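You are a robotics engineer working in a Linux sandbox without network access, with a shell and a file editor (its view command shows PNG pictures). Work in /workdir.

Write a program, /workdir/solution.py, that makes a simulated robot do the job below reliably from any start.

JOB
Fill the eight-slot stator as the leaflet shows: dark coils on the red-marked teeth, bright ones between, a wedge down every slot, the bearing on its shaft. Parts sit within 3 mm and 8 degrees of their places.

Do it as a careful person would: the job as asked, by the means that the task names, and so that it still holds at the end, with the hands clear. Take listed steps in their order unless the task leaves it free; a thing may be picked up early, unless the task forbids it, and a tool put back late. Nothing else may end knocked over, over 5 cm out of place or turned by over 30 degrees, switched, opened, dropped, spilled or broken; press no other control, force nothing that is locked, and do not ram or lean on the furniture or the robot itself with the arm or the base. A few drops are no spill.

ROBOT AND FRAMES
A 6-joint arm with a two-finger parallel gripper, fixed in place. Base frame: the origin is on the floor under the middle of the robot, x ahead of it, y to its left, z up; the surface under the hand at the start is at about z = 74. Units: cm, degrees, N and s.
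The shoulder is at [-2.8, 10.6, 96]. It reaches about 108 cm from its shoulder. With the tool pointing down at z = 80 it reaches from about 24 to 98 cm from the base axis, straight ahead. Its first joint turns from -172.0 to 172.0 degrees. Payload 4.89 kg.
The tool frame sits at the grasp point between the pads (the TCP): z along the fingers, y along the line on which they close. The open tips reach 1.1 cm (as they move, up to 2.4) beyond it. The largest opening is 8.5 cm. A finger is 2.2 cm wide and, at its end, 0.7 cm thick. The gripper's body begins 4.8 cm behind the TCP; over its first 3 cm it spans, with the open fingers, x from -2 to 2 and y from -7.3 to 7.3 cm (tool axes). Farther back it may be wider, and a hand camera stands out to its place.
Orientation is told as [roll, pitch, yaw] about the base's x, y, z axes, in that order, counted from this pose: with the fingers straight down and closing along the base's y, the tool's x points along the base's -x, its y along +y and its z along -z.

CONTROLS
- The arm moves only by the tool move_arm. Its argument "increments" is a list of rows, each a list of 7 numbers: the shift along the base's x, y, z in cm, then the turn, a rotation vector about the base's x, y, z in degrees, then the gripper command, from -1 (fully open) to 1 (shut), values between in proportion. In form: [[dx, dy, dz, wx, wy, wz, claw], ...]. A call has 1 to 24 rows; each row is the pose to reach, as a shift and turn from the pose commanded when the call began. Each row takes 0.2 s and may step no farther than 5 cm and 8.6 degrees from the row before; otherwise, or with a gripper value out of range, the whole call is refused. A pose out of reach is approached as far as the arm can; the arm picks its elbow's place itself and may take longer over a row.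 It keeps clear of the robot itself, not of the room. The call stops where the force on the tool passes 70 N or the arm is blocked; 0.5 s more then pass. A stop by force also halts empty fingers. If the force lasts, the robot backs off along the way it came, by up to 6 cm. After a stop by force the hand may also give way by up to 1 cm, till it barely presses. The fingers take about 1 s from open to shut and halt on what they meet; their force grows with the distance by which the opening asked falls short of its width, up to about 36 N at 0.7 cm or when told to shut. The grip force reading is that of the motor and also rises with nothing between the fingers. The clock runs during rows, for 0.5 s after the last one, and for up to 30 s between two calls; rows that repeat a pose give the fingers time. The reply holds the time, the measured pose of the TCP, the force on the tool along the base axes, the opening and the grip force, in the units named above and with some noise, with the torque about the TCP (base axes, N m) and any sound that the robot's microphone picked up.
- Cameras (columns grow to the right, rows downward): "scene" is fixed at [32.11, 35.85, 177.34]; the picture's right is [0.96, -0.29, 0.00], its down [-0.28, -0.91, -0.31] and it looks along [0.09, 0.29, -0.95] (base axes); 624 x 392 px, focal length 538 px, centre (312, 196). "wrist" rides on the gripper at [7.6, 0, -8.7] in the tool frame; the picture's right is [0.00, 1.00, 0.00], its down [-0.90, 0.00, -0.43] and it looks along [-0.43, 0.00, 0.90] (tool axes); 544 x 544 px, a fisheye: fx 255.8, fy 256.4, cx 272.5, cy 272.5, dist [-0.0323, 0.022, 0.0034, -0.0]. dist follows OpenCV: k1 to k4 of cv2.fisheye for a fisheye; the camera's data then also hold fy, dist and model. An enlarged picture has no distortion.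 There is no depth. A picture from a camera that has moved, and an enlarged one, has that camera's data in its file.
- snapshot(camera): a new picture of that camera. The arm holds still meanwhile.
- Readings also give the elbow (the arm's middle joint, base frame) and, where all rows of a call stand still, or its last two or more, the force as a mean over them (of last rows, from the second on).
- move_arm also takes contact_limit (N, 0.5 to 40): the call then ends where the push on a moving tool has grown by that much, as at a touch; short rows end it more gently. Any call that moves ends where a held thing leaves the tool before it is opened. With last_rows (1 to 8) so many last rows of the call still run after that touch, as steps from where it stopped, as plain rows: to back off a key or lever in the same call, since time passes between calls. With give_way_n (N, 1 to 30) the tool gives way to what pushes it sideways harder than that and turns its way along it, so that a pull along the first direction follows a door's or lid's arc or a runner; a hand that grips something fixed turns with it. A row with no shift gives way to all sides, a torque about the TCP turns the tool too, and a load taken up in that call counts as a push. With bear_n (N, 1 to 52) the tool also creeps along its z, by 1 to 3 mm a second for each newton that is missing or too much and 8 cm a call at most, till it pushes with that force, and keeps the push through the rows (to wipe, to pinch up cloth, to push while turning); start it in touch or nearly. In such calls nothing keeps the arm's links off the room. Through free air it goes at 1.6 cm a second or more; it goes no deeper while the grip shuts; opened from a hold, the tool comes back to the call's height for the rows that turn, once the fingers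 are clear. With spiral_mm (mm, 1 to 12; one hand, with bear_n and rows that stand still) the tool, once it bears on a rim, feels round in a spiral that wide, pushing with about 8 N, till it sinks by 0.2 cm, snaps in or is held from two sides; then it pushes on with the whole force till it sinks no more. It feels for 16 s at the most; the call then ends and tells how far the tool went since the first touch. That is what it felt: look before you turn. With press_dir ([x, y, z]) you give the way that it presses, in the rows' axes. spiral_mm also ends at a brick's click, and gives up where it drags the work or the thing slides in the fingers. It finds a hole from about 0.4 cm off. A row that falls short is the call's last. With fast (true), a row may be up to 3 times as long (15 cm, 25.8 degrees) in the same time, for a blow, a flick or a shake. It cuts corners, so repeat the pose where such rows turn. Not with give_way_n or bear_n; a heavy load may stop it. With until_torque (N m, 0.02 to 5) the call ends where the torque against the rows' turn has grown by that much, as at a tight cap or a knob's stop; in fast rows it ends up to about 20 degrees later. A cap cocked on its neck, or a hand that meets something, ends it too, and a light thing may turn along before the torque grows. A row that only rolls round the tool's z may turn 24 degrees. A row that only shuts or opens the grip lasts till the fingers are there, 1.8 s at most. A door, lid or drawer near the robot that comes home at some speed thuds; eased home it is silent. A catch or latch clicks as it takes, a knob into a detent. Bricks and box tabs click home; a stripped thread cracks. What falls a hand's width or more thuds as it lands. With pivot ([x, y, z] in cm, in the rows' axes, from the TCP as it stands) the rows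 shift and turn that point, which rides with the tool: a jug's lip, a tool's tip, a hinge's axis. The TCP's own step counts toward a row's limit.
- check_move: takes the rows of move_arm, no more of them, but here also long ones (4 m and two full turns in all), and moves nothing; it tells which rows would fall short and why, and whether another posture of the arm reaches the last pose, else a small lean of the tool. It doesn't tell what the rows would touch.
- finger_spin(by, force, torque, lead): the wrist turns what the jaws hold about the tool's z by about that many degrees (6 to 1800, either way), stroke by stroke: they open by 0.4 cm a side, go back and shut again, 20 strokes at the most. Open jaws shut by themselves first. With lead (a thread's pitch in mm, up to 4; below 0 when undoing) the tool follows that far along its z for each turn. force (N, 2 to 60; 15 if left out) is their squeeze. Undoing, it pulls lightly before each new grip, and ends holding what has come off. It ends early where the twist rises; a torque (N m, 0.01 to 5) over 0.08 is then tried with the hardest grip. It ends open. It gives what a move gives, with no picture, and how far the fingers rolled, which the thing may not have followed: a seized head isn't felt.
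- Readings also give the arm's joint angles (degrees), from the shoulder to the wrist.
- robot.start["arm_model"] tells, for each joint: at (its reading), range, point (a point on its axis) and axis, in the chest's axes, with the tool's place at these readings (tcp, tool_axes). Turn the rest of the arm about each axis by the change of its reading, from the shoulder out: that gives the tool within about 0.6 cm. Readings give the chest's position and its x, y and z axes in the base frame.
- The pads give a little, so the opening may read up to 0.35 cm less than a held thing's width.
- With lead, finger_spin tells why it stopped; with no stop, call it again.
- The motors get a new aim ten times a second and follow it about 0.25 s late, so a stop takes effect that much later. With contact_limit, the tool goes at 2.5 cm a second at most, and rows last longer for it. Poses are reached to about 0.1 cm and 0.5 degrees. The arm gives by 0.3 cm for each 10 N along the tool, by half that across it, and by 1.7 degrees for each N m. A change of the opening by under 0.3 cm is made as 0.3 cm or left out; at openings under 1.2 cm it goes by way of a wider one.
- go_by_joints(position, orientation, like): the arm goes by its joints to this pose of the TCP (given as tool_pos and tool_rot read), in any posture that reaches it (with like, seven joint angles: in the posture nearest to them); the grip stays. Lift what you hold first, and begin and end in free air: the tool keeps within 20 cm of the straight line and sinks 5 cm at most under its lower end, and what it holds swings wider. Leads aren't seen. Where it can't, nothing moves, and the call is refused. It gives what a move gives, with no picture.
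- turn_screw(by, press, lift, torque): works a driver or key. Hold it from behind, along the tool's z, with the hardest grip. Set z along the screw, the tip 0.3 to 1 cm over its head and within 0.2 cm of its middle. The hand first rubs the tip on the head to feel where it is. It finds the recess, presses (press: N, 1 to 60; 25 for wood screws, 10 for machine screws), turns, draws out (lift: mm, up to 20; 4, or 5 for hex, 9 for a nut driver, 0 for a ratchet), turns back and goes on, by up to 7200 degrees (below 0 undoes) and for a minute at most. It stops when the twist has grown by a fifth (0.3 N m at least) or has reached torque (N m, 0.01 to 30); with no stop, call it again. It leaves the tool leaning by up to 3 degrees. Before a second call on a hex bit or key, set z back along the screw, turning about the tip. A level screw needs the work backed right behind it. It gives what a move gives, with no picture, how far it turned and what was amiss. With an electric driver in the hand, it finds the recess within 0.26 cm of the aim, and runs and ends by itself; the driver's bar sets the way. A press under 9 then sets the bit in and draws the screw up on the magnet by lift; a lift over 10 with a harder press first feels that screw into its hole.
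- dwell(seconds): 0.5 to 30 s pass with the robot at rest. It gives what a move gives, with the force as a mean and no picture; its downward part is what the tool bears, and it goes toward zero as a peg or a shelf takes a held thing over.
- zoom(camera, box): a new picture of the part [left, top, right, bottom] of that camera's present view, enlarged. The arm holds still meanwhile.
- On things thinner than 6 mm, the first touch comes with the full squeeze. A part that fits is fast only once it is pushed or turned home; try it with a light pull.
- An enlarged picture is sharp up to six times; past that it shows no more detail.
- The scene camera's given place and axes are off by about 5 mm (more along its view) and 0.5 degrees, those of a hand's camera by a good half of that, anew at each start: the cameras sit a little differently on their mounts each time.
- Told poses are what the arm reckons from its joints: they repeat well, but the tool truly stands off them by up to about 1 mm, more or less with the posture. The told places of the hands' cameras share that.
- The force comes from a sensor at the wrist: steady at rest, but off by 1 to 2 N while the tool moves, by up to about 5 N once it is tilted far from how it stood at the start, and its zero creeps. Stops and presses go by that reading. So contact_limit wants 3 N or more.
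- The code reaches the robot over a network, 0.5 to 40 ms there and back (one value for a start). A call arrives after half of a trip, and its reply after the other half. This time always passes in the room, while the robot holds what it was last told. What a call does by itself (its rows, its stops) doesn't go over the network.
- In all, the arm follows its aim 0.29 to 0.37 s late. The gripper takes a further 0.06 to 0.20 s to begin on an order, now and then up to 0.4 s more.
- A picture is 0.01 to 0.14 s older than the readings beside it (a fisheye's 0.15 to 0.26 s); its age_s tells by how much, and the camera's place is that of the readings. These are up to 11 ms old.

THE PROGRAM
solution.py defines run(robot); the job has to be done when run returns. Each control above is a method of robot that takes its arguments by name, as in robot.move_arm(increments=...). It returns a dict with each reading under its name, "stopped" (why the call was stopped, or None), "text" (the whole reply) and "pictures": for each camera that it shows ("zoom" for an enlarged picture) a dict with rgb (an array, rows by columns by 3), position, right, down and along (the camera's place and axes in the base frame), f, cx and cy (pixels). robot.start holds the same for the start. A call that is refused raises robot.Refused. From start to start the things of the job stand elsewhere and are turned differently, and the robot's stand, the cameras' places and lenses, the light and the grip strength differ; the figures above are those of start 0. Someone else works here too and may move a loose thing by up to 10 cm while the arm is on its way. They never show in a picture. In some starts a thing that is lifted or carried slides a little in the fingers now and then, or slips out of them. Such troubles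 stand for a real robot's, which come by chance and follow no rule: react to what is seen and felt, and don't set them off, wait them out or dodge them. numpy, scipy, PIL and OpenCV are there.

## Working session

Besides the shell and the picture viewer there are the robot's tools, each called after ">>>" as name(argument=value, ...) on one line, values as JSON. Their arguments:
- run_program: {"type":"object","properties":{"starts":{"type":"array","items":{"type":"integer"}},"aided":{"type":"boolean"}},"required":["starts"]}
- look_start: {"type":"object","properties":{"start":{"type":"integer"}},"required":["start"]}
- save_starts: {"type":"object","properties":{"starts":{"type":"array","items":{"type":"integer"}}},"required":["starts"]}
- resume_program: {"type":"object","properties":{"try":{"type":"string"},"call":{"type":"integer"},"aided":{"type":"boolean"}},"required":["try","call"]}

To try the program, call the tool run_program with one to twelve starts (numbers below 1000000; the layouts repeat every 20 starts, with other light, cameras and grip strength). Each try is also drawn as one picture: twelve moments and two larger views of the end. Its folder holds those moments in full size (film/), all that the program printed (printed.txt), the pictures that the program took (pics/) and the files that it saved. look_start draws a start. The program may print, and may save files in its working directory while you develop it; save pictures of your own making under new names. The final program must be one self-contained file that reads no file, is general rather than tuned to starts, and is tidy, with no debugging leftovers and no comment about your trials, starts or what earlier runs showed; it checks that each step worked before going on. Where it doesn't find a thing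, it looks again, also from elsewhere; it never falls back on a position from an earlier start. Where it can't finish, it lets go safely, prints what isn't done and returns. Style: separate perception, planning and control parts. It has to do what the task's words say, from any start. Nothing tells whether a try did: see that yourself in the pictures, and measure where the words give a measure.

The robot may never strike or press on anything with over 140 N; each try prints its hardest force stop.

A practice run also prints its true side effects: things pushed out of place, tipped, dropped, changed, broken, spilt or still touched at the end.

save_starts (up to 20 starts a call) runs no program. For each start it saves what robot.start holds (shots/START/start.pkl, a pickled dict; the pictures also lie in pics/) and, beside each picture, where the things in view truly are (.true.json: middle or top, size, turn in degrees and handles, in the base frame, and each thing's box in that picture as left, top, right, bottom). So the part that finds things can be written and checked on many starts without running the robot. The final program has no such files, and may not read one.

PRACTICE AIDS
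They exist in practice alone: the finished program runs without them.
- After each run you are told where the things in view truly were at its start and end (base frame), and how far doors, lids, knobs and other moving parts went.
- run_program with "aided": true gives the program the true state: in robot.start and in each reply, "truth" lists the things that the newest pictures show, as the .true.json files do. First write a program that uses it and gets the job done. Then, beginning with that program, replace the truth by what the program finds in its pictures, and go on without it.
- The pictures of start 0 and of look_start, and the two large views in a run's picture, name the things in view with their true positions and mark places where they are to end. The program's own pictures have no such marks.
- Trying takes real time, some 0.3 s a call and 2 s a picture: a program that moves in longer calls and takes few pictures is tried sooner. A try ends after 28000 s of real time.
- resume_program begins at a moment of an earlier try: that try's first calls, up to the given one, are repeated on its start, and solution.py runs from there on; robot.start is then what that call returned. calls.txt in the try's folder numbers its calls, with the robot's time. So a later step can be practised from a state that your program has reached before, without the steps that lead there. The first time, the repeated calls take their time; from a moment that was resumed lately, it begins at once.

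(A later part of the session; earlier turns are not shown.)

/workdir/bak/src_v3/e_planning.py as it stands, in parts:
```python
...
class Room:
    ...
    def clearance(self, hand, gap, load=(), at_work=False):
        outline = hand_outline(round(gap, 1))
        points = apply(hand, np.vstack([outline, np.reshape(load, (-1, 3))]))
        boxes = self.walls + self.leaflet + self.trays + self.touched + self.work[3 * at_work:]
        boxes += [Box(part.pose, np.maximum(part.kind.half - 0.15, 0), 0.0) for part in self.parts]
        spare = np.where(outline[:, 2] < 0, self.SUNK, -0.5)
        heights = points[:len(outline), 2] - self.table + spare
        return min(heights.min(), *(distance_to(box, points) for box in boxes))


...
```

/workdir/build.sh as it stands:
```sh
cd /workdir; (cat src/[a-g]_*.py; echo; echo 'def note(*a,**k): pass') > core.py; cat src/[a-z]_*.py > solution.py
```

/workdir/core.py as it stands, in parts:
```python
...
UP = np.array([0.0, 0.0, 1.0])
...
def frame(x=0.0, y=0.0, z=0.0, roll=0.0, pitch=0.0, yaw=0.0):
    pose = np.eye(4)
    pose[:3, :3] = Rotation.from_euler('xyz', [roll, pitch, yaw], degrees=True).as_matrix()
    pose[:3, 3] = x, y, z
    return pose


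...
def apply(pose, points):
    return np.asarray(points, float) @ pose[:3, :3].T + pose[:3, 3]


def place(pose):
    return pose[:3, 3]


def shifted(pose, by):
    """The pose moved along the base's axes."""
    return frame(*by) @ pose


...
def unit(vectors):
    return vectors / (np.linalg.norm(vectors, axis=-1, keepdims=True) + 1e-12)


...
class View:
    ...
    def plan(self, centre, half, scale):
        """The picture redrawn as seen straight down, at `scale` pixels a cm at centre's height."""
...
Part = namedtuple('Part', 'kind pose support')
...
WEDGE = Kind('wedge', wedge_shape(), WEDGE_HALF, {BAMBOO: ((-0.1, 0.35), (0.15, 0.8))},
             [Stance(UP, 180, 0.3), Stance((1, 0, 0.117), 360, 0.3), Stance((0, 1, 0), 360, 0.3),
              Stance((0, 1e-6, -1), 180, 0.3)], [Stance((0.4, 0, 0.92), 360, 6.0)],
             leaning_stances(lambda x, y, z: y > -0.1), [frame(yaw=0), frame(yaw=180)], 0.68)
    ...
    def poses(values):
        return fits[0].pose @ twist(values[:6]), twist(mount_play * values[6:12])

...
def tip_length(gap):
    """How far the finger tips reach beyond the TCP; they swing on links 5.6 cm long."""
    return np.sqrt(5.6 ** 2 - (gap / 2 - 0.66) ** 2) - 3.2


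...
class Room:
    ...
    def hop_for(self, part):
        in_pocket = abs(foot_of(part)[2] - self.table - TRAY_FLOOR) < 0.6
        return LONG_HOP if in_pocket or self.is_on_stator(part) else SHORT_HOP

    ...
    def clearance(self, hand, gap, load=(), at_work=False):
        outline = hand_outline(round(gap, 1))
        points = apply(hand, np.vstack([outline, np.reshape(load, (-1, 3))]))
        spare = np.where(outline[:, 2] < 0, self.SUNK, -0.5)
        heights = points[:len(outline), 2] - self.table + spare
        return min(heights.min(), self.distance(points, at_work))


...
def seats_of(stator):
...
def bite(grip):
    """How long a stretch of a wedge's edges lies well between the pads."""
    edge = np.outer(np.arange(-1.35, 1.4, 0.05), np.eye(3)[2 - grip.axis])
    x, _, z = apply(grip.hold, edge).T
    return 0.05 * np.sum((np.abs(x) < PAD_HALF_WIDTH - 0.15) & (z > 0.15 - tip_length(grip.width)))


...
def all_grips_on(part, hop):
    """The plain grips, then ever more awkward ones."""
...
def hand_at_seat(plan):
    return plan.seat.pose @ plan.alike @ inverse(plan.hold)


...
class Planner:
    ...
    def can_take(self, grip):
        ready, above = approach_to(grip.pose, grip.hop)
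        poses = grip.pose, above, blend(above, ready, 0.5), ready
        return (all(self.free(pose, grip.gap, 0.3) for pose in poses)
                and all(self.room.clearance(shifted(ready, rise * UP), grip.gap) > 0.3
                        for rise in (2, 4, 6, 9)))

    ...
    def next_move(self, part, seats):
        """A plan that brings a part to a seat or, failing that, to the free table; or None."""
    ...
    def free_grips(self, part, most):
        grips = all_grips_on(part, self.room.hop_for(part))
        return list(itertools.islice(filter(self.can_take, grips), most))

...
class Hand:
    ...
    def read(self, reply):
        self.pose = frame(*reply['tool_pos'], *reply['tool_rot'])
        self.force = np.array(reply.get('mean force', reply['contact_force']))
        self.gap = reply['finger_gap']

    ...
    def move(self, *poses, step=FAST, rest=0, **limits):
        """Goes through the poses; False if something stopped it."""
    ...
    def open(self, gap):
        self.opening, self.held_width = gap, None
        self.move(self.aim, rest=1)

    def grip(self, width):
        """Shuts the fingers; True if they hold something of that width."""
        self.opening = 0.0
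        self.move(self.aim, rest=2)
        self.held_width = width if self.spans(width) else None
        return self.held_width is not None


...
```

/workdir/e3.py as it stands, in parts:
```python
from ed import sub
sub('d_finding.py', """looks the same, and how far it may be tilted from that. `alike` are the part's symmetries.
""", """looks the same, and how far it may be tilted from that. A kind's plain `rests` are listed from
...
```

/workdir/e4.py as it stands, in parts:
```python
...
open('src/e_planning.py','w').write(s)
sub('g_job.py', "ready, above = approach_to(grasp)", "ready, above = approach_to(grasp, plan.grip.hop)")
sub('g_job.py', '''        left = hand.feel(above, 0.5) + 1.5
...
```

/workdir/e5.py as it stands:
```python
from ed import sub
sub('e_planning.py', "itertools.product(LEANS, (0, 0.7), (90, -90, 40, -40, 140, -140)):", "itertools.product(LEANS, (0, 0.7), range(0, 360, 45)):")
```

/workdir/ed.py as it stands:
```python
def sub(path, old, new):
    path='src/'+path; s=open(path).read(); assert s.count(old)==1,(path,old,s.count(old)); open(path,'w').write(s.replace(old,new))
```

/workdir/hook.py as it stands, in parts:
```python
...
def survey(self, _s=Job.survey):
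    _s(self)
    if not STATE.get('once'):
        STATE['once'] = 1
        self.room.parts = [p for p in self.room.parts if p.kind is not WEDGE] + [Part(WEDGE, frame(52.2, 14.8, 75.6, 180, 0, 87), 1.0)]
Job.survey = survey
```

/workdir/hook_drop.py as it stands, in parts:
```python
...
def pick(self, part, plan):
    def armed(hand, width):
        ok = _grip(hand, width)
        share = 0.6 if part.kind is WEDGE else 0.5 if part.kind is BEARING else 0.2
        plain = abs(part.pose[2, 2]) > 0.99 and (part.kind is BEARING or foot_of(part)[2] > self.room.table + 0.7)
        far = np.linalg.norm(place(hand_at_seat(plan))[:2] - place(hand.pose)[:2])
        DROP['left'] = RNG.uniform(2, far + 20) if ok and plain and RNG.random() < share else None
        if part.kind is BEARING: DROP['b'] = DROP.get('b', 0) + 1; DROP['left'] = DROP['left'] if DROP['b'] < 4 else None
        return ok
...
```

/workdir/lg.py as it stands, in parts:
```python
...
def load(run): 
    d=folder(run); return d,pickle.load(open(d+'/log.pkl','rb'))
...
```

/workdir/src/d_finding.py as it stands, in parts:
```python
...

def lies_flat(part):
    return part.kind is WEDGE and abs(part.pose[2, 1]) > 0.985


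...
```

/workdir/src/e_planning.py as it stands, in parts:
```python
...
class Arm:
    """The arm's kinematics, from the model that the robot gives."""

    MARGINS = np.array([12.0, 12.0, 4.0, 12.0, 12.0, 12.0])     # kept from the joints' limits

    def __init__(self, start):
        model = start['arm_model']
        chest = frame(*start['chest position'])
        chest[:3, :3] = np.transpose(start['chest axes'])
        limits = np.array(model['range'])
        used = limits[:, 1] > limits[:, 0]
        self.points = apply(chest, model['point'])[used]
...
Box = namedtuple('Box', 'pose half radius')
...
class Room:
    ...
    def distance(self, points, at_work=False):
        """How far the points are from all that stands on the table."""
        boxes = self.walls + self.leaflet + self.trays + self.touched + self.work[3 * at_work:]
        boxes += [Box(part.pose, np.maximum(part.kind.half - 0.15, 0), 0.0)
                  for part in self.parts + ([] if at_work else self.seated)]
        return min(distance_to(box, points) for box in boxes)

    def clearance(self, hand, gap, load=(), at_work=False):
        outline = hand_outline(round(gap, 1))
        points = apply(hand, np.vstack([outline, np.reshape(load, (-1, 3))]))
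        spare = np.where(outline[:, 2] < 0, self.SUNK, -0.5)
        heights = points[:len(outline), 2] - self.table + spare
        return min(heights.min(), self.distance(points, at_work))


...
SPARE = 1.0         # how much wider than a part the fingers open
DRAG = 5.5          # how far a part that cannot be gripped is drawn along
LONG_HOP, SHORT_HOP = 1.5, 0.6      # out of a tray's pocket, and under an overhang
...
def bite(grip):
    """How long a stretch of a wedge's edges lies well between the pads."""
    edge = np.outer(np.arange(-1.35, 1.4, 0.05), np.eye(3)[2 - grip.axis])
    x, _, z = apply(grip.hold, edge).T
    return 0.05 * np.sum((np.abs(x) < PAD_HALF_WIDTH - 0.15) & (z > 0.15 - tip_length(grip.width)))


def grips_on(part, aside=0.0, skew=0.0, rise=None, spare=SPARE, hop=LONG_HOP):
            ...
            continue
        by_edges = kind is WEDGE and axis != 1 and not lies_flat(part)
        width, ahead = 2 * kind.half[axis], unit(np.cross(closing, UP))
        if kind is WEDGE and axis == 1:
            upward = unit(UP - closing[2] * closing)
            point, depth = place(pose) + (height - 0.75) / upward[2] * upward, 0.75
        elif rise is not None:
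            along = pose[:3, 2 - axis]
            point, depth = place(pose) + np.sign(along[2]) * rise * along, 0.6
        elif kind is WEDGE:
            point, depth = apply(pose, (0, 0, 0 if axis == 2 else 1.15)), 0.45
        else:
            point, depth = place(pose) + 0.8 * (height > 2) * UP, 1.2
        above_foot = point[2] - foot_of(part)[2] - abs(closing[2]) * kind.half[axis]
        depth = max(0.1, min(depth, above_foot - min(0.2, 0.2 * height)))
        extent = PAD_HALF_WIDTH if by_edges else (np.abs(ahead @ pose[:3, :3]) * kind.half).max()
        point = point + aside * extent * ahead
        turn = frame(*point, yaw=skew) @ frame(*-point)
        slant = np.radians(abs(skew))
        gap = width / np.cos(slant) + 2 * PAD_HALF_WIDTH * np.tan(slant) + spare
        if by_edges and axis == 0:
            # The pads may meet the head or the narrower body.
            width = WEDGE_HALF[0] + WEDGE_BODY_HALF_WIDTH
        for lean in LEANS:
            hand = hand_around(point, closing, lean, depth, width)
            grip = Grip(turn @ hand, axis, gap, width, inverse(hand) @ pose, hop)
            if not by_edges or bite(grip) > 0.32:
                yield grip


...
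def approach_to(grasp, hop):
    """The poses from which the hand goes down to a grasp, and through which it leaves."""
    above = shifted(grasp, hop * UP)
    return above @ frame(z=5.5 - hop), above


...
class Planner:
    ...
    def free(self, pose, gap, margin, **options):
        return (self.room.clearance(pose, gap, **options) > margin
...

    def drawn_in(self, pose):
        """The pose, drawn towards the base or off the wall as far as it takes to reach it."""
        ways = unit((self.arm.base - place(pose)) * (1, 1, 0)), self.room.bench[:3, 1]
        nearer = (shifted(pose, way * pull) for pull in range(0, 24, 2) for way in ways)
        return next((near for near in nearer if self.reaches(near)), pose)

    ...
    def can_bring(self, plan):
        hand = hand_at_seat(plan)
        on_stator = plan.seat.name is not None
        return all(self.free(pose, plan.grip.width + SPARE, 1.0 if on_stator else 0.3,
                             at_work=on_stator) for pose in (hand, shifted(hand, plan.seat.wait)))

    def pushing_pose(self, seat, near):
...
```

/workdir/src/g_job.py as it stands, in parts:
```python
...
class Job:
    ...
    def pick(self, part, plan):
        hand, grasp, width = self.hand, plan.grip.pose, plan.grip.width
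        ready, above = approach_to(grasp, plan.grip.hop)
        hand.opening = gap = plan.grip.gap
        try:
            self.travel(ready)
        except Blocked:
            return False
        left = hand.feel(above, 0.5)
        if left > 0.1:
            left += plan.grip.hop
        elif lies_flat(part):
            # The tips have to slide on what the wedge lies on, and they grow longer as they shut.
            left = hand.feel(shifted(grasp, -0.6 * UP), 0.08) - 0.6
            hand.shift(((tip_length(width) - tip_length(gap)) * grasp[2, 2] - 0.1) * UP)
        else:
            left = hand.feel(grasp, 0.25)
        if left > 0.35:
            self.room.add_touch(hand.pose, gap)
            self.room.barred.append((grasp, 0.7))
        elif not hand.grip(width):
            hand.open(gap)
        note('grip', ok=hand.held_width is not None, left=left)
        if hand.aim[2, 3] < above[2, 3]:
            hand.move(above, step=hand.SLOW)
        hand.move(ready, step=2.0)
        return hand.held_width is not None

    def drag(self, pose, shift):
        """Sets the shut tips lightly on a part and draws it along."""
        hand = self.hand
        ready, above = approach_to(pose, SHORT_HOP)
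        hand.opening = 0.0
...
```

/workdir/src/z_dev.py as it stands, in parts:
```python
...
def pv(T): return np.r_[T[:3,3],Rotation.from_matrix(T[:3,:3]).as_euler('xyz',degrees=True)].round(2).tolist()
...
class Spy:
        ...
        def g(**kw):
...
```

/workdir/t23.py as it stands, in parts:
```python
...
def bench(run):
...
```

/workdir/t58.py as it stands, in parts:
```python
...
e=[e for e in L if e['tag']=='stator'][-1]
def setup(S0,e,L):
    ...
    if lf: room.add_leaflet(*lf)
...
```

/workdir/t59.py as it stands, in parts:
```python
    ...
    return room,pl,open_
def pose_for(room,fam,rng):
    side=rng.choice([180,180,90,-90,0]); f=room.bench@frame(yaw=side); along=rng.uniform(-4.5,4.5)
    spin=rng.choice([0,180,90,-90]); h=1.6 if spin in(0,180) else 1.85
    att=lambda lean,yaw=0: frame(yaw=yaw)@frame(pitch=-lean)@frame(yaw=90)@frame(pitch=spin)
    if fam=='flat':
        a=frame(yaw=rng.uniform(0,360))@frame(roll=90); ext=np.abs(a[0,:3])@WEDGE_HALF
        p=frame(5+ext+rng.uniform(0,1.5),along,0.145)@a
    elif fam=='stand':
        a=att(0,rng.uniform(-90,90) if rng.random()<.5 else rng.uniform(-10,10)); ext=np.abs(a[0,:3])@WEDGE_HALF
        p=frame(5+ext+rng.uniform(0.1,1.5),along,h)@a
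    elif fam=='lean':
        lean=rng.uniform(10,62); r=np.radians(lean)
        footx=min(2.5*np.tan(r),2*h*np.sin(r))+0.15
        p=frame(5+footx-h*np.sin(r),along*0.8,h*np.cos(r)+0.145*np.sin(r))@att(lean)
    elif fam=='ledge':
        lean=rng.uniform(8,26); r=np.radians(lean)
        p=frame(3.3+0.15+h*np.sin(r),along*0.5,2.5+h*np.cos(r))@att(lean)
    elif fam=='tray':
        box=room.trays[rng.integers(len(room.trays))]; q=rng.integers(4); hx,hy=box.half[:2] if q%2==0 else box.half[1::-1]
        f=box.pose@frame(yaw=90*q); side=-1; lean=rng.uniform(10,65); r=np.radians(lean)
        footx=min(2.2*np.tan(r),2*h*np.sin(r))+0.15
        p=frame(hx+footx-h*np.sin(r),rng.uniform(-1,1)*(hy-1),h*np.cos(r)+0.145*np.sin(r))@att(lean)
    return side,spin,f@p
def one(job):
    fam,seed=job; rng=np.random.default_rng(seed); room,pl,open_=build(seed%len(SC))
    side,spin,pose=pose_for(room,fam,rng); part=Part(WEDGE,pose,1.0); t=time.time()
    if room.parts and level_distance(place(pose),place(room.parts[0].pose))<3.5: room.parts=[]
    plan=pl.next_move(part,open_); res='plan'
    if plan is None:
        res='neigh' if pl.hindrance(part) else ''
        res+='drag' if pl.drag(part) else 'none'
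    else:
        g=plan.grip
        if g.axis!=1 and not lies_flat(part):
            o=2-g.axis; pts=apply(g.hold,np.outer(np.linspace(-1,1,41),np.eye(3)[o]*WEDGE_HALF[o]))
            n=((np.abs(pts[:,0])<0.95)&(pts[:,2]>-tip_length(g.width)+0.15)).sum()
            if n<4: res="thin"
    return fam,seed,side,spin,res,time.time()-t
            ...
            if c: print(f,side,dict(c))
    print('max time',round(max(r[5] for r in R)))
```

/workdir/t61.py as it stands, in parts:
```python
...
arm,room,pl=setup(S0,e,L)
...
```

View /workdir/runs/038_start176/film.png

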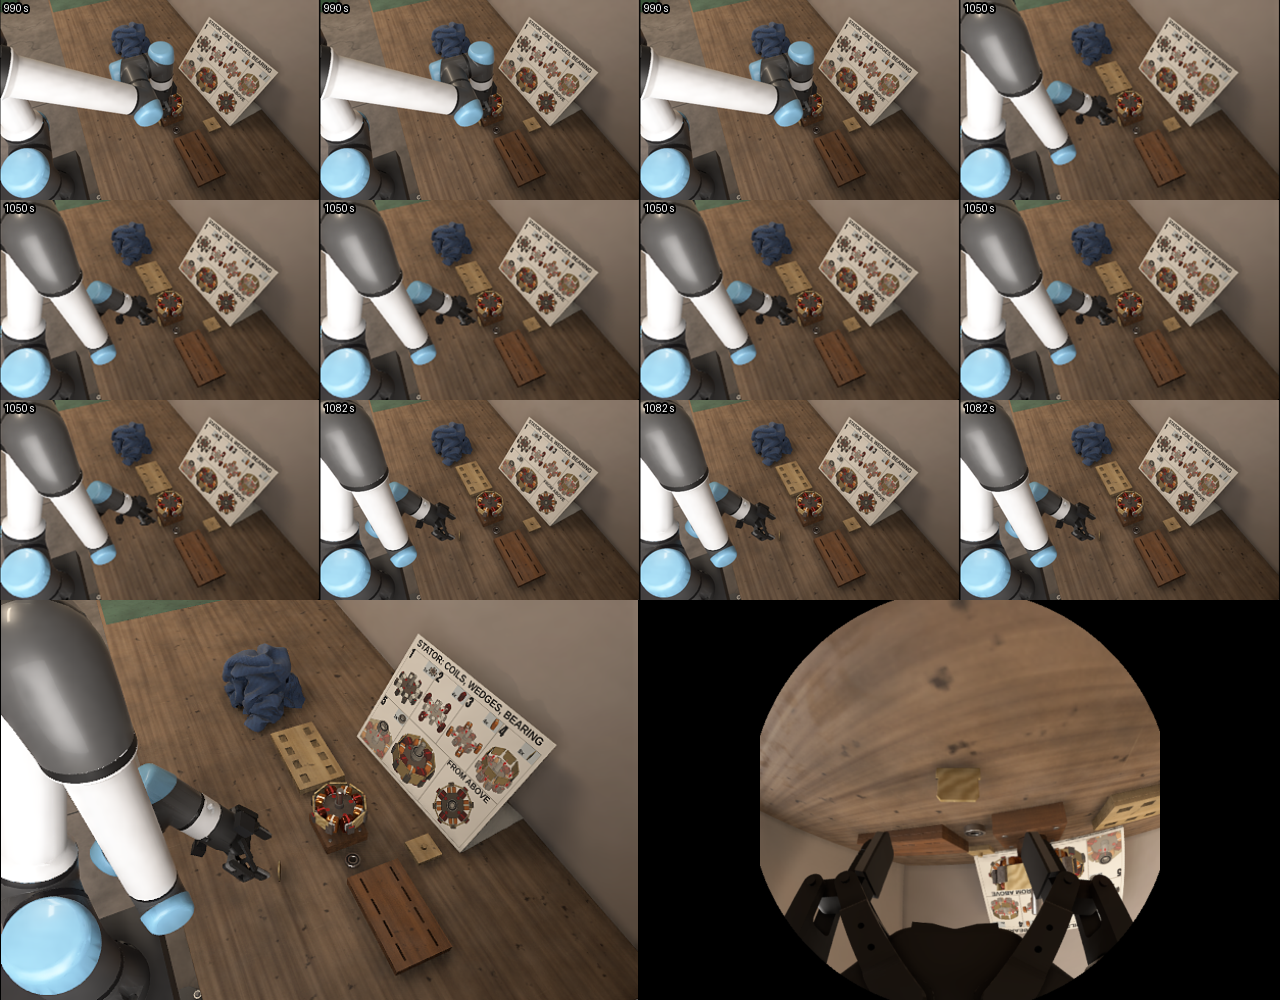

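```bash
cd /workdir && python - <<'E'
from ed import sub
sub('e_planning.py','[12.0, 12.0, 4.0, 12.0, 12.0, 12.0]','[12.0, 12.0, 10.0, 12.0, 12.0, 12.0]')
sub('e_planning.py','''        """The pose, drawn towards the base or off the wall as far as it takes to reach it."""
        ways = unit((self.arm.base - place(pose)) * (1, 1, 0)), self.room.bench[:3, 1]
''','''        """The pose, drawn to or from the base or off the wall as far as it takes to reach it."""
        inward = unit((self.arm.base - place(pose)) * (1, 1, 0))
        ways = inward, self.room.bench[:3, 1], -inward
''')
sub('e_planning.py','''        return all(self.free(pose, plan.grip.width + SPARE, 1.0 if on_stator else 0.3,
                             at_work=on_stator) for pose in (hand, shifted(hand, plan.seat.wait)))
''','''        poses = [hand, shifted(hand, plan.seat.wait)]
        if not on_stator:
            poses.append(approach_to(hand, LONG_HOP)[0])
        return all(self.free(pose, plan.grip.width + SPARE, 1.0 if on_stator else 0.3,
                             at_work=on_stator) for pose in poses)
''')
E
sh build.sh; python t61.py | grep -v "^0 "
```

```text
14
plan (array([ 51.148,  14.884,  78.047,   0.   , -38.   ,  -2.9  ]), array([  41.817,   11.709,   75.682,  180.   ,    0.   , -161.864]), array([ 41.482,  12.729,  78.159,   0.   , -38.   , -71.864])) 35.49114108085632
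7
plan (array([ 50.347,  14.9  ,  76.611,   0.   , -38.   ,  -0.   ]), array([  41.817,   11.709,   74.227,   90.   ,    0.   , -161.864]), array([ 41.906,  11.435,  76.395,   0.   ,  27.5  , -71.864])) 24.31424617767334
```

>>> resume_program(try="034_start176", call=734)

```text
start 176: the program ran to its end; ended at 1543 s after 131 calls; force stops 1, the hardest at 70 N; side effects: none; picture: runs/039_start176/film.png
truly, at the start (base frame, cm): dark running coil middle [56.5, 48.0, 77.4], turned 0.0 degrees; broad bamboo wedge middle [56.5, 1.0, 76.8], turned 0.0 degrees; bright starting coil middle [63.5, 48.0, 77.4], turned 0.0 degrees; broad bamboo wedge middle [56.5, -4.0, 76.8], turned 0.0 degrees; dark running coil middle [63.5, 43.0, 77.4], turned 0.0 degrees; broad bamboo wedge middle [56.5, -9.0, 76.8], turned 0.0 degrees; bright starting coil middle [56.5, 43.0, 77.4], turned 0.0 degrees; broad bamboo wedge middle [56.5, -14.0, 76.8], turned 0.0 degrees; dark running coil middle [56.5, 38.0, 77.4], turned 0.0 degrees; broad bamboo wedge middle [63.5, 1.0, 76.8], turned 0.0 degrees; bright starting coil middle [63.5, 38.0, 77.4], turned 0.0 degrees; broad bamboo wedge middle [63.5, -4.0, 76.8], turned 0.0 degrees; dark running coil middle [63.5, 33.0, 77.4], turned 0.0 degrees; broad bamboo wedge middle [63.5, -9.0, 76.8], turned 0.0 degrees; bright starting coil middle [56.5, 33.0, 77.4], turned 0.0 degrees; broad bamboo wedge middle [63.5, -14.0, 76.8], turned 0.0 degrees
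truly, at the end (base frame, cm): 
Stopped: a wedge would not go to its place
Not done: wedge on slot 6, bearing on the shaft
real 859 [(39, 'lost'), (63, 'held'), (80, 'lost')]
```

```bash
cd /workdir && python ev.py 039_start176 21 140 | grep -v "search" | cut -c1-190 | head -48
```

```text
24 examine wedge was [  52.2   14.8   75.6 -180.     0.    87. ] found [(array([ 52.2,  14.8,  75.6, 179.8,  -0. ,  87.1]), np.float64(1.0))]
24 plan (array([ 51.1,  14.9,  78.1,   0.1, -38. ,  -2.9]), 0, None, array([ 41.6,  10.7,  78.2,   0.1, -38. ,  77.1]))
27 event stopped in row 3: the force on the tool changed by as much as was aske 
27 grip {'ok': False, 'left': 0.36}
33 examine wedge was [ 52.2  14.8  75.6 179.8  -0.   87.1] found [(array([  52.2,   14.8,   75.5, -179.9,    0.1,   87. ]), np.float64(0.99))]
33 plan (array([  52. ,   14.5,   78.5,    0.2,   38. , -154.9]), 0, None, array([ 42.1,  11.7,  78.7,  -0. ,  38.1, -11.8]))
38 grip {'ok': True, 'left': 0.0}
39 lost {}
40 event stopped in row 3: the force on the tool passed its limit at 70 N (the  
49 examine wedge was [ 48.9  15.7  74.1  90.    0.  -89.9] found [(array([ 49. ,  15.7,  74.1,  89.7,   0.4, -89.9]), np.float64(0.95))]
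53 examine wedge was [ 49.   15.7  74.1  89.7   0.4 -89.9] found [(array([ 49. ,  15.7,  74.1,  89.6,   0.3, -89.8]), np.float64(0.94))]
53 plan (array([ 47.6,  15.7,  76.5,   0.3, -30. ,   0. ]), 0, None, array([ 42.5,   9.5,  77.1,   0. ,  59.6, -71.8]))
57 event stopped in row 4: the force on the tool changed by as much as was aske 
59 grip {'ok': True, 'left': -0.04}
63 holdfit 0.54 0.96 [  0.01  -0.76   0.21 -28.01  -0.4   -0.09]
63 held [-0.   -0.03 -0.02  0.03  0.49  0.07] True
66 event stopped in row 3: the force on the tool changed by as much as was aske 
67 down {}
73 examine wedge was [  41.8   11.7   75.7    0.     0.  -161.8] found [(array([41.8, 11.8, 75.6, -1.6,  0.5, 18.1]), np.float64(0.99))]
73 plan (array([41.8, 11.8, 78.1, -1.6,  0. , 18.1]), 1, 'slot 6', array([ 55.8,  12. ,  85.4,  -0. ,  -0.5, -22.7]))
77 grip {'ok': True, 'left': 0.0}
80 event stopped in row 10: the held thing left the tool; the commanded pose is 
80 lost {}
85 seating slot 6 [-0.02 -0.09  2.   -0.71 -2.64 -3.04] 0.3
89 seating slot 6 [-0.04 -0.    1.39  0.91 -1.6  -0.52] 0.22
101 examine wedge was [55.1 16.9 84.  84.5 16.7 -8.7] found [(array([55.2, 16.9, 84.2, 83.5, 21.9, -9.2]), np.float64(0.93))]
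105 examine wedge was [55.2 16.9 84.2 83.5 21.9 -9.2] found [(array([55.3, 16.9, 84.2, 83.6, 21.7, -9.2]), np.float64(0.93))]
105 plan None
109 examine wedge was [55.3 16.9 84.2 83.6 21.7 -9.2] found [(array([55.2, 16.9, 84.2, 83.3, 21.8, -9.2]), np.float64(0.91))]
109 plan None
109 room {'neighbour': None}
109 drag None
113 examine wedge was [55.2 16.9 84.2 83.3 21.8 -9.2] found [(array([55.3, 16.9, 84.2, 83.5, 21.6, -9.2]), np.float64(0.93))]
113 plan None
113 room {'neighbour': 0}
113 drag None
117 examine wedge was [55.3 16.9 84.2 83.5 21.6 -9.2] found [(array([55.2, 16.8, 84.3, 83.2, 22.1, -9.3]), np.float64(0.92))]
117 plan None
117 room {'neighbour': None}
117 drag None
121 examine wedge was [55.2 16.8 84.3 83.2 22.1 -9.3] found [(array([55.2, 16.9, 84.2, 83.4, 22.1, -9.1]), np.float64(0.95))]
121 plan None
121 room {'neighbour': 0}
121 drag None
125 examine wedge was [55.2 16.9 84.2 83.4 22.1 -9.1] found [(array([55.2, 16.9, 84.2, 83.1, 21.8, -9.1]), np.float64(0.92))]
125 plan None
125 room {'neighbour': None}
125 drag None
```

View /workdir/runs/039_start176/film.png

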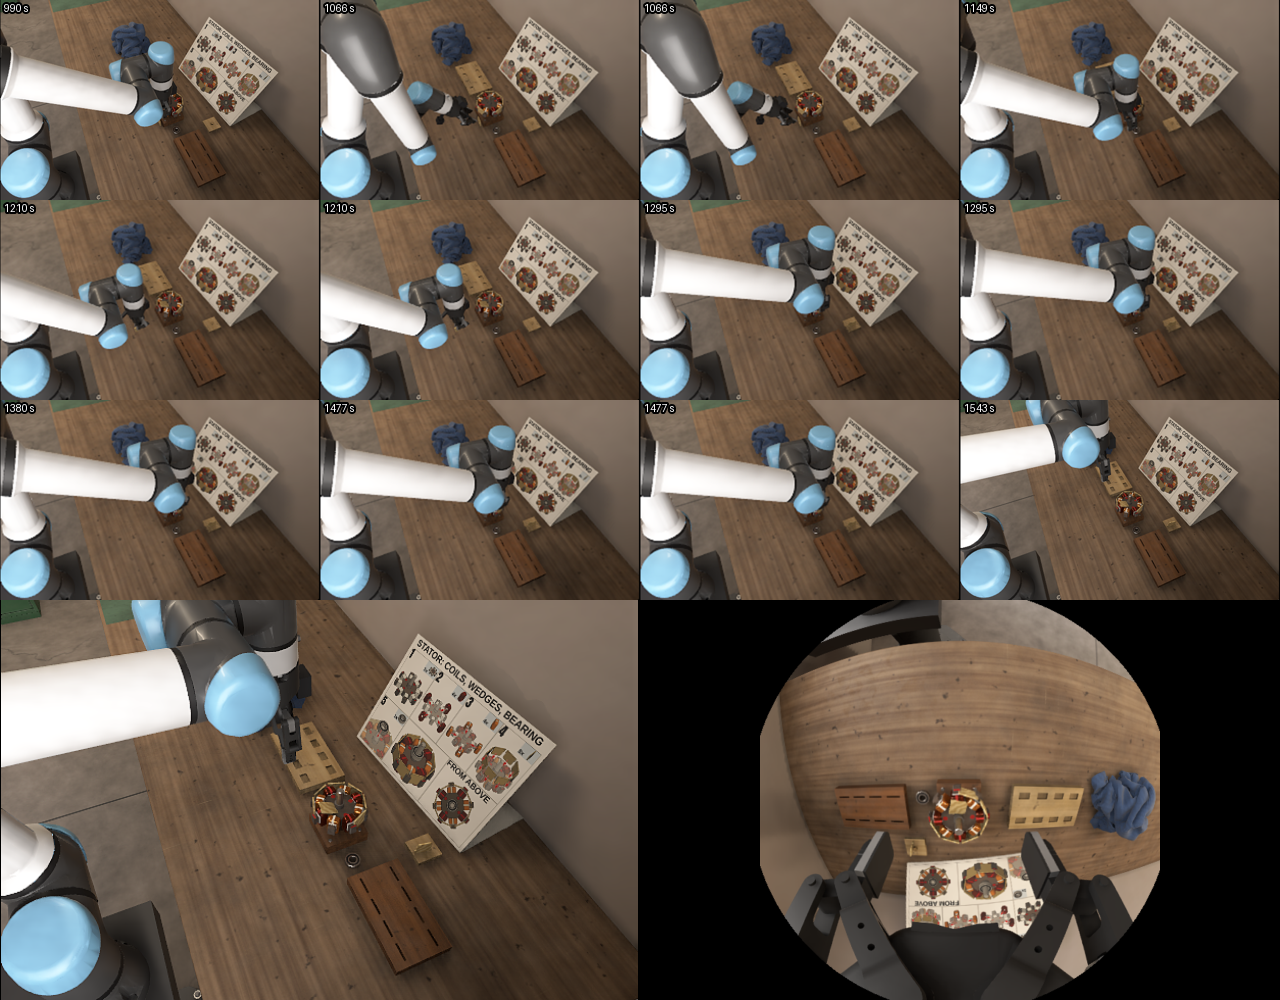

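```bash
cd /workdir && python - <<'E'
s=open('t59.py').read()
s=s.replace("    elif fam=='tray':","""    elif fam=='top':
        from scipy.optimize import linprog
        side=-1
        while True:
            r0=rng.uniform(2,5.6); g=frame(yaw=rng.uniform(0,360))@frame(r0,yaw=rng.uniform(0,360))
            u,v=[a.ravel() for a in np.meshgrid(np.linspace(-1.8,1.8,37),np.linspace(-1.55,1.55,33))]
            q=apply(g,np.c_[u,v,0*u]); r=np.hypot(q[:,0],q[:,1]); ang=np.degrees(np.arctan2(q[:,1],q[:,0]))
            if r.min()<0.85: continue
            b=np.radians((ang+22.5)%45-22.5); tx,ty=r*np.cos(b),np.abs(r*np.sin(b)); b=np.radians(ang%45-22.5); sx,sy=r*np.cos(b),np.abs(r*np.sin(b))
            hh=np.where((r<3.4)|((ty<0.8)&(tx<6.28)),0.0,-5.0); hh[r<1.15]=1.2
            c=(np.abs(tx-4.2)<0.79)&(ty<1.31); hh[c]=(1.05-0.68+np.sqrt(np.maximum(0.68**2-np.maximum(ty-0.63,0)**2,0)))[c]
            hh[(np.abs(sx-5.43)<0.15)&(sy<1.9)&((ang%360)//45!=5)]=1.1
            x=linprog([1,0,0],-np.c_[1+0*u,u,v],-hh,bounds=[(None,None),(-1.2,1.2),(-1.2,1.2)]).x
            if np.abs(x[1:]).max()<1.1: break
        n=unit(np.array([-x[1],-x[2],1])); R=np.eye(4); R[:3,:3]=Rotation.align_vectors([n],[UP])[0].as_matrix()
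        f=room.stator; p=g@frame(z=x[0]+0.145)@R@frame(roll=90); spin=round(np.degrees(np.arccos(n[2])))
    elif fam=='tray':""")
s=s.replace("if n<4:","if n<2:").replace("(pts[:,2]>-tip_length(g.width)+0.15)","(pts[:,2]>-tip_length(g.width)+0.02)")
s=s.replace("    print('max time'","    print([(r[1],r[3],r[4]) for r in R if r[0]=='top' and r[4]!='plan'])\n    print('max time'")
open('t59.py','w').write(s)
E
time timeout 575 python t59.py 24 top
```

```text
top -1 {'plan': 24}
[]
max time 10
real	0m25.377s
user	0m44.031s
sys	0m0.163s
```

```bash
cd /workdir && sed -i 's/r0=rng.uniform(2,5.6)/r0=rng.uniform(2.3,3.9)/; s/if r.min()<0.85: continue/if r.min()<(0.85 if seed_free(rng) else 1.16): continue/' t59.py && sed -i 's/^def pose_for/def seed_free(rng): return rng.random()<0.15\ndef pose_for/' t59.py && sed -i "s/hh\[r<1.15\]=1.2/hh[r<0.95]=1.2/; s/else 1.16/else 0.96/" t59.py && time timeout 575 python t59.py 36 top && python - <<'E'
import pickle
print(sorted(r[3] for r in pickle.load(open('/workdir/cover.pkl','rb'))))
E
```

```text
top -1 {'plan': 36}
[]
max time 16
[0, 0, 0, 0, 0, 0, 0, 1, 1, 1, 1, 1, 1, 1, 1, 1, 1, 1, 1, 1, 1, 2, 2, 2, 2, 2, 2, 8, 23, 24, 25, 25, 25, 25, 26, 26]
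real	1m22.001s
user	2m38.353s
sys	0m0.167s
```

```bash
cd /workdir && cat > t62.py <<'E'
from t58 import *
arm,room,pl=setup(S0,e,L)
seats=seats_of(e['pose']); room.seated=[s for s in seats if s.name not in('slot 6','the shaft')]
open_=[s for s in seats if s.name=='slot 6']
d2,L2=load('039_start176')
pose=[x for x in L2 if x['tag']=='plan' and x['call']==105][0]['part']
part=Part(WEDGE,pose,1.0); t=time.time(); print(pv(pose),room.hop_for(part))
gs=pl.free_grips(part,16); print(len(gs))
for g in gs[:6]: print(g.axis,round(g.gap,1),round(room.clearance(g.pose,g.gap),2),round(bite(g),2),pv(g.pose).round(1).tolist())
rows=sorted([(round(room.clearance(g.pose,g.gap),2),g.axis,round(bite(g),2),pv(g.pose).round(1).tolist(),pl.can_take(g)) for g in list(all_grips_on(part,1.5))[:1500]],key=lambda r:-r[0])
for r in rows[:5]: print(r)
p=pl.next_move(part,open_); print('plan',p and (pv(p.grip.pose),pv(p.seat.pose),pv(hand_at_seat(p))),time.time()-t)
E
python t62.py
```

```text
[55.252 16.878 84.173 83.588 21.653 -9.245] 1.5
0
(np.float64(0.07), 2, np.float64(0.4), [57.0, 16.8, 85.8, -6.0, 0.0, 7.1], False)
(np.float64(0.0), 2, np.float64(1.85), [55.3, 17.1, 86.0, -6.0, -0.0, -6.9], False)
(np.float64(0.0), 2, np.float64(1.4), [55.0, 17.1, 86.2, -6.0, -8.0, -6.0], False)
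(np.float64(0.0), 2, np.float64(1.6), [55.6, 17.1, 86.2, -6.0, 8.0, -7.7], False)
(np.float64(0.0), 2, np.float64(0.95), [55.0, 17.1, 86.2, -6.2, -15.9, -5.2], False)
plan None 32.21378207206726
```

```bash
cd /workdir && grep -n "def pick" -A34 src/g_job.py | tail -16 && python - <<'E'
from ed import sub
sub('d_finding.py','''def lies_flat(part):
    return part.kind is WEDGE and abs(part.pose[2, 1]) > 0.985
''','''def lies_flat(part, within=10.0):
    return part.kind is WEDGE and abs(part.pose[2, 1]) > np.cos(np.radians(within))
''')
sub('e_planning.py','''            point, depth = place(pose) + np.sign(along[2]) * rise * along, 0.6
''','''            point = place(pose) + np.sign(along[2]) * rise * along
            depth = 0.15 if lies_flat(part, SHALLOW) else 0.6
''')
sub('e_planning.py','''DRAG = 5.5 ''','''SHALLOW = 35.0      # up to this slope, the tips feel their way down to what a wedge lies on
DRAG = 5.5 ''')
sub('e_planning.py','''(z > 0.15 - tip_length(grip.width)))''','''(z > 0.05 - tip_length(grip.width)))''')
sub('e_planning.py','bite(grip) > 0.32','bite(grip) > 0.42')
sub('e_planning.py','''        boxes += [Box(part.pose, np.maximum(part.kind.half - 0.15, 0), 0.0)
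                  for part in self.parts + ([] if at_work else self.seated)]
''','''        boxes += [Box(part.pose, np.maximum(part.kind.half - 0.15, 0), 0.0) for part in self.parts]
        boxes += [Box(seat.pose, np.maximum(seat.kind.half - (0.15, 0.15, self.SUNK), 0), 0.0)
                  for seat in ([] if at_work else self.seated)]
''')
sub('e_planning.py','''        spare = np.where(outline[:, 2] < 0, self.SUNK, -0.5)
''','''        points[len(outline):, 2] -= self.SUNK
        spare = np.where(outline[:, 2] < 0, self.SUNK, -0.5)
''')
sub('g_job.py','''        elif lies_flat(part):''','''        elif lies_flat(part, SHALLOW):''')
sub('g_job.py','''        if left > 0.35:
            self.room.add_touch''','''        if left > 0.5:
            self.room.add_touch''')
sub('g_job.py','''        if hand.aim[2, 3] < above[2, 3]:
            hand.move(above, step=hand.SLOW)
        hand.move(ready, step=2.0)
''','''        try:
            if hand.aim[2, 3] < above[2, 3]:
                hand.move(above, step=hand.SLOW)
            hand.move(ready, step=2.0)
        except Slipped:
            # Under the teeth, the way back is the only free one.
            hand.move(ready, step=2.0)
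            raise
''')
E
sh build.sh; python t62.py; python t61.py | grep -v "^0 "
```

```text
395-            self.room.barred.append((grasp, 0.7))
396-        elif not hand.grip(width):
397-            hand.open(gap)
398-        note('grip', ok=hand.held_width is not None, left=left)
399-        if hand.aim[2, 3] < above[2, 3]:
400-            hand.move(above, step=hand.SLOW)
401-        hand.move(ready, step=2.0)
402-        return hand.held_width is not None
403-
404-    def drag(self, pose, shift):
405-        """Sets the shut tips lightly on a part and draws it along."""
406-        hand = self.hand
407-        ready, above = approach_to(pose, SHORT_HOP)
408-        hand.opening = 0.0
409-        self.travel(ready)
410-        if hand.feel(above, 0.5) < 0.1:
[55.252 16.878 84.173 83.588 21.653 -9.245] 1.5
16
2 4.5 0.31 0.5 [55.8, 16.8, 86.4, 8.5, -45.7, 153.0]
2 4.5 0.31 0.5 [55.8, 16.8, 86.4, -8.5, 45.7, -27.0]
2 5.5 0.4 0.55 [54.2, 17.3, 86.7, -6.0, 0.0, 21.1]
2 5.5 0.39 0.55 [54.5, 17.2, 86.7, -6.0, 0.0, 21.1]
2 5.5 0.33 0.7 [54.5, 17.3, 86.7, -6.0, -8.0, 22.0]
2 5.5 0.36 0.55 [53.8, 17.3, 86.7, -6.0, 0.0, 21.1]
(np.float64(0.4), 2, np.float64(0.55), [54.2, 17.3, 86.7, -6.0, 0.0, 21.1], True)
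(np.float64(0.4), 2, np.float64(0.55), [54.2, 17.3, 86.7, 6.0, -0.0, -158.9], False)
(np.float64(0.33), 2, np.float64(0.7), [54.5, 17.3, 86.7, 6.0, 8.0, -158.0], False)
(np.float64(0.31), 2, np.float64(0.5), [55.8, 16.8, 86.4, 8.5, -45.7, 153.0], True)
(np.float64(0.31), 2, np.float64(0.5), [55.8, 16.8, 86.4, -8.5, 45.7, -27.0], True)
plan (array([54.161, 17.253, 86.737, -5.958,  0.   , 21.13 ]), array([ 41.817,  11.709,  76.155,   0.   , -83.327, 168.136]), array([ 42.014,  13.727,  78.048, -17.504,  67.271,  61.918])) 25.68337607383728
13
plan (array([ 51.148,  14.884,  78.047,   0.   , -38.   ,  -2.9  ]), array([  41.817,   11.709,   75.682,  180.   ,    0.   , -161.864]), array([ 41.482,  12.729,  78.159,   0.   , -38.   , -71.864])) 41.248530864715576
9
plan (array([ 50.347,  14.9  ,  76.611,   0.   , -38.   ,  -0.   ]), array([  41.817,   11.709,   74.227,   90.   ,    0.   , -161.864]), array([ 41.906,  11.435,  76.395,   0.   ,  27.5  , -71.864])) 30.75603461265564
```

```bash
cd /workdir && sed -i 's/frame(52.2, 14.8, 75.6, 180, 0, 87)/frame(*CFG["part"])/' hook.py && cp hook.py hook_inject2.py && echo '{"try":"035_start176","call":100,"open":["slot 6","the shaft"],"part":[55.25,16.88,84.17,83.6,21.7,-9.2]}' > inject.json && head -3 runs/039_start176/calls.txt && sed -n '832,838p' runs/039_start176/calls.txt; wc -l runs/039_start176/calls.txt
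```

```text
1 5.9 s move_arm
2 7.1 s move_arm
3 7.1 s zoom
832 1295.0 s move_arm
833 1295.0 s zoom
834 1296.5 s move_arm
835 1296.5 s zoom
836 1313.6 s move_arm
837 1313.6 s zoom
838 1315.1 s move_arm
865 runs/039_start176/calls.txt
```

>>> resume_program(try="039_start176", call=835)

```text
start 176: the program ran to its end; ended at 2431 s after 438 calls; force stops 1, the hardest at 70 N; side effects: none; picture: runs/040_start176/film.png
truly, at the start (base frame, cm): dark running coil middle [56.5, 48.0, 77.4], turned 0.0 degrees; broad bamboo wedge middle [56.5, 1.0, 76.8], turned 0.0 degrees; bright starting coil middle [63.5, 48.0, 77.4], turned 0.0 degrees; broad bamboo wedge middle [56.5, -4.0, 76.8], turned 0.0 degrees; dark running coil middle [63.5, 43.0, 77.4], turned 0.0 degrees; broad bamboo wedge middle [56.5, -9.0, 76.8], turned 0.0 degrees; bright starting coil middle [56.5, 43.0, 77.4], turned 0.0 degrees; broad bamboo wedge middle [56.5, -14.0, 76.8], turned 0.0 degrees; dark running coil middle [56.5, 38.0, 77.4], turned 0.0 degrees; broad bamboo wedge middle [63.5, 1.0, 76.8], turned 0.0 degrees; bright starting coil middle [63.5, 38.0, 77.4], turned 0.0 degrees; broad bamboo wedge middle [63.5, -4.0, 76.8], turned 0.0 degrees; dark running coil middle [63.5, 33.0, 77.4], turned 0.0 degrees; broad bamboo wedge middle [63.5, -9.0, 76.8], turned 0.0 degrees; bright starting coil middle [56.5, 33.0, 77.4], turned 0.0 degrees; broad bamboo wedge middle [63.5, -14.0, 76.8], turned 0.0 degrees
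truly, at the end (base frame, cm): dark running coil middle [57.7, 21.4, 82.1], turned -87.0 degrees; broad bamboo wedge middle [62.9, 19.3, 82.8], turned 26.0 degrees; bright starting coil middle [55.1, 13.7, 82.1], turned 47.0 degrees; broad bamboo wedge middle [63.2, 15.2, 82.8], turned -19.0 degrees; dark running coil middle [58.3, 12.6, 82.1], turned -87.0 degrees; broad bamboo wedge middle [59.8, 22.1, 82.8], turned 70.0 degrees; bright starting coil middle [61.2, 14.1, 82.1], turned -40.0 degrees; broad bamboo wedge middle [60.4, 12.1, 82.8], turned 116.0 degrees; dark running coil middle [62.3, 17.2, 82.1], turned 3.0 degrees; broad bamboo wedge middle [56.2, 11.8, 82.8], turned -109.0 degrees; bright starting coil middle [54.8, 19.8, 82.1], turned -44.0 degrees; broad bamboo wedge middle [53.1, 14.6, 82.8], turned 26.0 degrees; dark running coil middle [53.6, 16.7, 82.1], turned 4.0 degrees; broad bamboo wedge middle [52.8, 18.8, 82.8], turned -19.0 degrees; bright starting coil middle [60.9, 20.2, 82.1], turned 48.0 degrees; broad bamboo wedge middle [55.6, 21.9, 82.8], turned 116.0 degrees
lf.advance(part, self.open_seats(kind))
  File "solution.py", line 1915, in advance
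    self.deliver(plan, part)
    ~~~~~~~~~~~~^^^^^^^^^^^^
  File "solution.py", line 1927, in deliver
    if self.install(plan):
       ~~~~~~~~~~~~^^^^^^
  File "solution.py", line 2043, in install
    self.release(plan, out)
    ~~~~~~~~~~~~^^^^^^^^^^^
  File "solution.py", line 2058, in release
    if not self.finish(seat, out):
           ~~~~~~~~~~~^^^^^^^^^^^
  File "solution.py", line 2067, in finish
    seen = self.inspect(seat)
  File "solution.py", line 2133, in inspect
    views = self.look_from(eyes, place(seat.pose) + 0.7 * seat.way, 4.5, yaw)
  File "solution.py", line 1645, in look_from
    self.travel(self.planner.vantage(eye, yaw, self.hand.opening), load)
    ~~~~~~~~~~~^^^^^^^^^^^^^^^^^^^^^^^^^^^^^^^^^^^^^^^^^^^^^^^^^^^^^^^^^
  File "<string>", line 19, in travel
RuntimeError: call cap

real 1704 [(62, 'held'), (81, 'held'), (277, 'held')]
```

```bash
cd /workdir; python ev.py 040_start176 21 440 | grep -v "search\|seating tooth\|event stopped in row [0-9]*: the force on the tool changed\|holdfit\|stays\|refit" | sed 's/np.float64//g; s/array//g; s/  */ /g; s/examine wedge was \[[^]]*\] found/ex/' | cut -c1-120 | head -95
```

```text
40 ex [(([55.2, 16.8, 84.2, 83.3, 21.7, -9.5]), (0.78))]
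40 plan (([53.4, 17.3, 86.8, -6.2, 0. , 7. ]), 2, None, ([ 40.4, 12.6, 78.8, -17.4, 67.2, 122. ]))
46 grip {'ok': False, 'left': 0.1}
52 ex [(([55.1, 16.7, 84.2, 89.1, 23.3, 3.2]), (0.87))]
52 plan (([54.4, 16.7, 86.7, -0.9, -8. , 3.7]), 2, None, ([ 40.2, 13. , 77.8, -12.7, 58. , 127.3]))
57 grip {'ok': True, 'left': 0.17}
62 held [-0.03 0.02 0.01 -0.37 0.6 0.18] True
66 down {}
73 ex [(([ 41.7, 11.5, 75.9, -1. , -82.8, -128.9]), (1.0))]
73 plan (([42.2, 12.1, 79. , 0.2, 38. , 50.2]), 1, None, ([ 41.2, 8.8, 76.9, 0. , -44.8, 78.1]))
77 grip {'ok': True, 'left': 0.0}
81 held [ 0. 0.09 -0.01 -0.3 0.42 -0.52] True
85 down {}
93 ex [(([41.8, 11.8, 75.6, -1.8, -0.6, 79.1]), (0.98))]
93 plan (([41.7, 11.8, 78.1, -1.8, 0. , 79.1]), 1, 'slot 6', ([ 56.3, 11.9, 85.4, 0. , 0.6, 161.3]))
97 grip {'ok': True, 'left': 0.0}
101 held [-0.02 0. -0.02 -0. 0.25 0.01] False
113 press {'against': 1.4, 'aside': 0.03, 'left': 0.09}
113 enter {'out': 1.46, 'ok': True}
127 press {'against': -0.6, 'aside': 0.0, 'left': -0.0}
132 press {'against': 7.3, 'aside': 0.0, 'left': 0.49}
132 felt {'out': -0.01, 'met': True}
137 seating slot 6 [ 0.08 -0.04 -0.07 -0.36 -0.11 0.08] 0.99
141 seating slot 1 [-0.05 0.03 0.01 -0.77 -0.06 -0.09] 1.0
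141 seating slot 8 [-0.06 0.02 -0.01 -0.79 0.07 -0.08] 0.99
155 seating slot 2 [ 0.04 0. 0.03 -1.72 -0.15 0.16] 0.9
155 seating slot 7 [ 0.07 0. -0.03 -0.86 -0.82 0.41] 0.86
155 seating slot 4 [-0.04 -0.04 0.02 0.2 -0.06 -0.08] 0.83
155 seating slot 5 [ 0.36 -0.05 0.93 2.21 31.39 7.19] 0.28
159 seating slot 5 [ 0.15 0. 1.39 0.22 -0.49 2.13] 0.28
163 seating slot 5 [-0.01 0.1 1.9 0.48 1.53 -1.18] 0.24
163 seating slot 3 [ 0.02 0.02 0.03 -0.52 0.03 -0.64] 0.83
163 seating slot 6 [ 0.04 0. -0.02 0.21 0.03 -0.34] 0.74
171 ex [(([ 58.2, 14.4, 84.1, 115.2, 0.3, -177.4]), (0.74))]
191 ex []
211 ex [(([55.6, 31.7, 75.7, 90. , -0.1, 90. ]), (0.41))]
215 ex []
219 ex []
223 ex []
227 ex []
231 ex []
235 ex []
239 ex [(([70.4, 3.1, 76. , 83.1, 62.8, -5.5]), (0.5))]
243 ex []
247 ex [(([ 55.5, 21.8, 84.2, 167.7, -19.9, 30.4]), (0.62))]
251 ex []
255 ex []
259 ex []
263 ex [(([ 55.7, 49.4, 75.7, 90. , 0.1, -180. ]), (0.41))]
267 ex [(([ 58.3, 14.4, 84.1, 115.2, 0.3, -177.4]), (0.71))]
267 plan (([58.3, 13.8, 86.7, -0.3, -0. , 92.6]), 0, None, ([ 42. , 11.1, 77.5, -0.3, -0. , 108.6]))
273 grip {'ok': True, 'left': -0.16}
277 held [ 0.06 0.03 -0. -0.38 -0.06 0.14] True
281 down {}
287 ex [(([ 42. , 11.5, 74.2, 89.9, -0.1, -160.9]), (0.94))]
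287 plan (([ 41.3, 13.4, 76.4, 0.1, 46. , 109.2]), 0, None, ([ 42.5, 9.6, 77.7, -0. , -43.9, 108.1]))
293 grip {'ok': True, 'left': -0.08}
297 held [-0.01 -0.04 -0.05 0.68 0.31 0.34] False
300 down {}
306 ex [(([41.9, 11.7, 75.6, 1. , -0.3, 18.3]), (0.98))]
306 plan (([41.9, 11.6, 78.1, 1. , -0. , 18.3]), 1, 'slot 5', ([ 53.2, 14.6, 85.4, -0. , 0.3, -63.3]))
310 grip {'ok': True, 'left': 0.0}
314 held [ 0.08 0. -0.08 -0.13 -0.68 0.46] False
326 press {'against': -0.6, 'aside': 0.0, 'left': -0.01}
326 enter {'out': 1.32, 'ok': True}
337 press {'against': 0.1, 'aside': 0.0, 'left': -0.02}
343 press {'against': 7.7, 'aside': 0.0, 'left': 0.5}
343 felt {'out': -0.0, 'met': True}
348 seating slot 5 [-0.07 -0.06 -0.14 -0.51 -0.54 -0.43] 0.98
352 seating slot 1 [-0.04 -0.03 -0.04 -1.63 0.18 -0.5 ] 0.99
352 seating slot 8 [ 0.04 -0.06 -0.06 -0.29 0.41 -0.24] 0.98
352 seating slot 2 [-0.08 -0.06 -0.08 -1.27 0.99 -0.4 ] 0.84
352 seating slot 7 [ 0.02 -0.04 -0.1 0.14 -0.45 0.31] 0.83
352 seating slot 4 [-0.04 -0.03 -0.05 0.35 0.13 0.11] 0.81
352 seating slot 5 [-0.06 0.02 -0. 0.45 0.48 0.18] 0.74
366 seating slot 3 [-0.01 -0.07 -0.06 -0.6 -0.05 0.43] 0.89
366 seating slot 6 [ 0.05 -0.01 -0.12 0.36 -0.9 0.12] 0.74
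370 examine bearing was [57.3 8.1 74.5 -2. 0.3 0. ] found [(([57.4, 8.1, 74.5, -2. , 1. , 0.1]), (1.0))]
370 plan (([57.3, 7.9, 76.5, -0.1, -8. , 60.1]), 1, 'the shaft', ([ 57.8, 16.6, 87.1, 0. , -10.2, 63.4]))
374 grip {'ok': True, 'left': 0.0}
378 held [ 0.08 0.14 -0.1 1.56 -0.65 -0. ] False
385 press {'against': 6.9, 'aside': 0.0, 'left': 4.18}
385 enter {'out': 3.68, 'ok': False}
388 held [ 0.02 0.02 -0.03 0.17 -0.14 0. ] False
395 press {'against': 7.7, 'aside': 0.0, 'left': 4.14}
395 enter {'out': 3.64, 'ok': False}
398 held [-0. 0. 0.01 0.07 -0.02 -0. ] False
402 held [ 0.01 0. -0.01 -0.04 0. 0. ] False
408 press {'against': 7.2, 'aside': 0.03, 'left': 4.34}
408 enter {'out': 3.84, 'ok': False}
411 held [-0.01 -0. 0.01 0.04 -0.01 -0. ] False
436 press {'against': 8.1, 'aside': 0.0, 'left': 0.34}
436 enter {'out': -0.16, 'ok': True}
438 end {}
```

```bash
cd /workdir && rm -rf bak/src_v10 && cp -r src bak/src_v10 && cp hook_drop.py hook.py && sed -i 's/share = 0.6 if part.kind is WEDGE else 0.5 if part.kind is BEARING else 0.2/share = 0.6 if part.kind is WEDGE else 0.3 if part.kind is BEARING else 0.1/; s/RNG.uniform(2, far + 20)/RNG.uniform(0.5 * far, far + 20)/' hook.py && sh build.sh && ls resume.json 2>&1
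```

```text
ls: cannot access 'resume.json': No such file or directory
```

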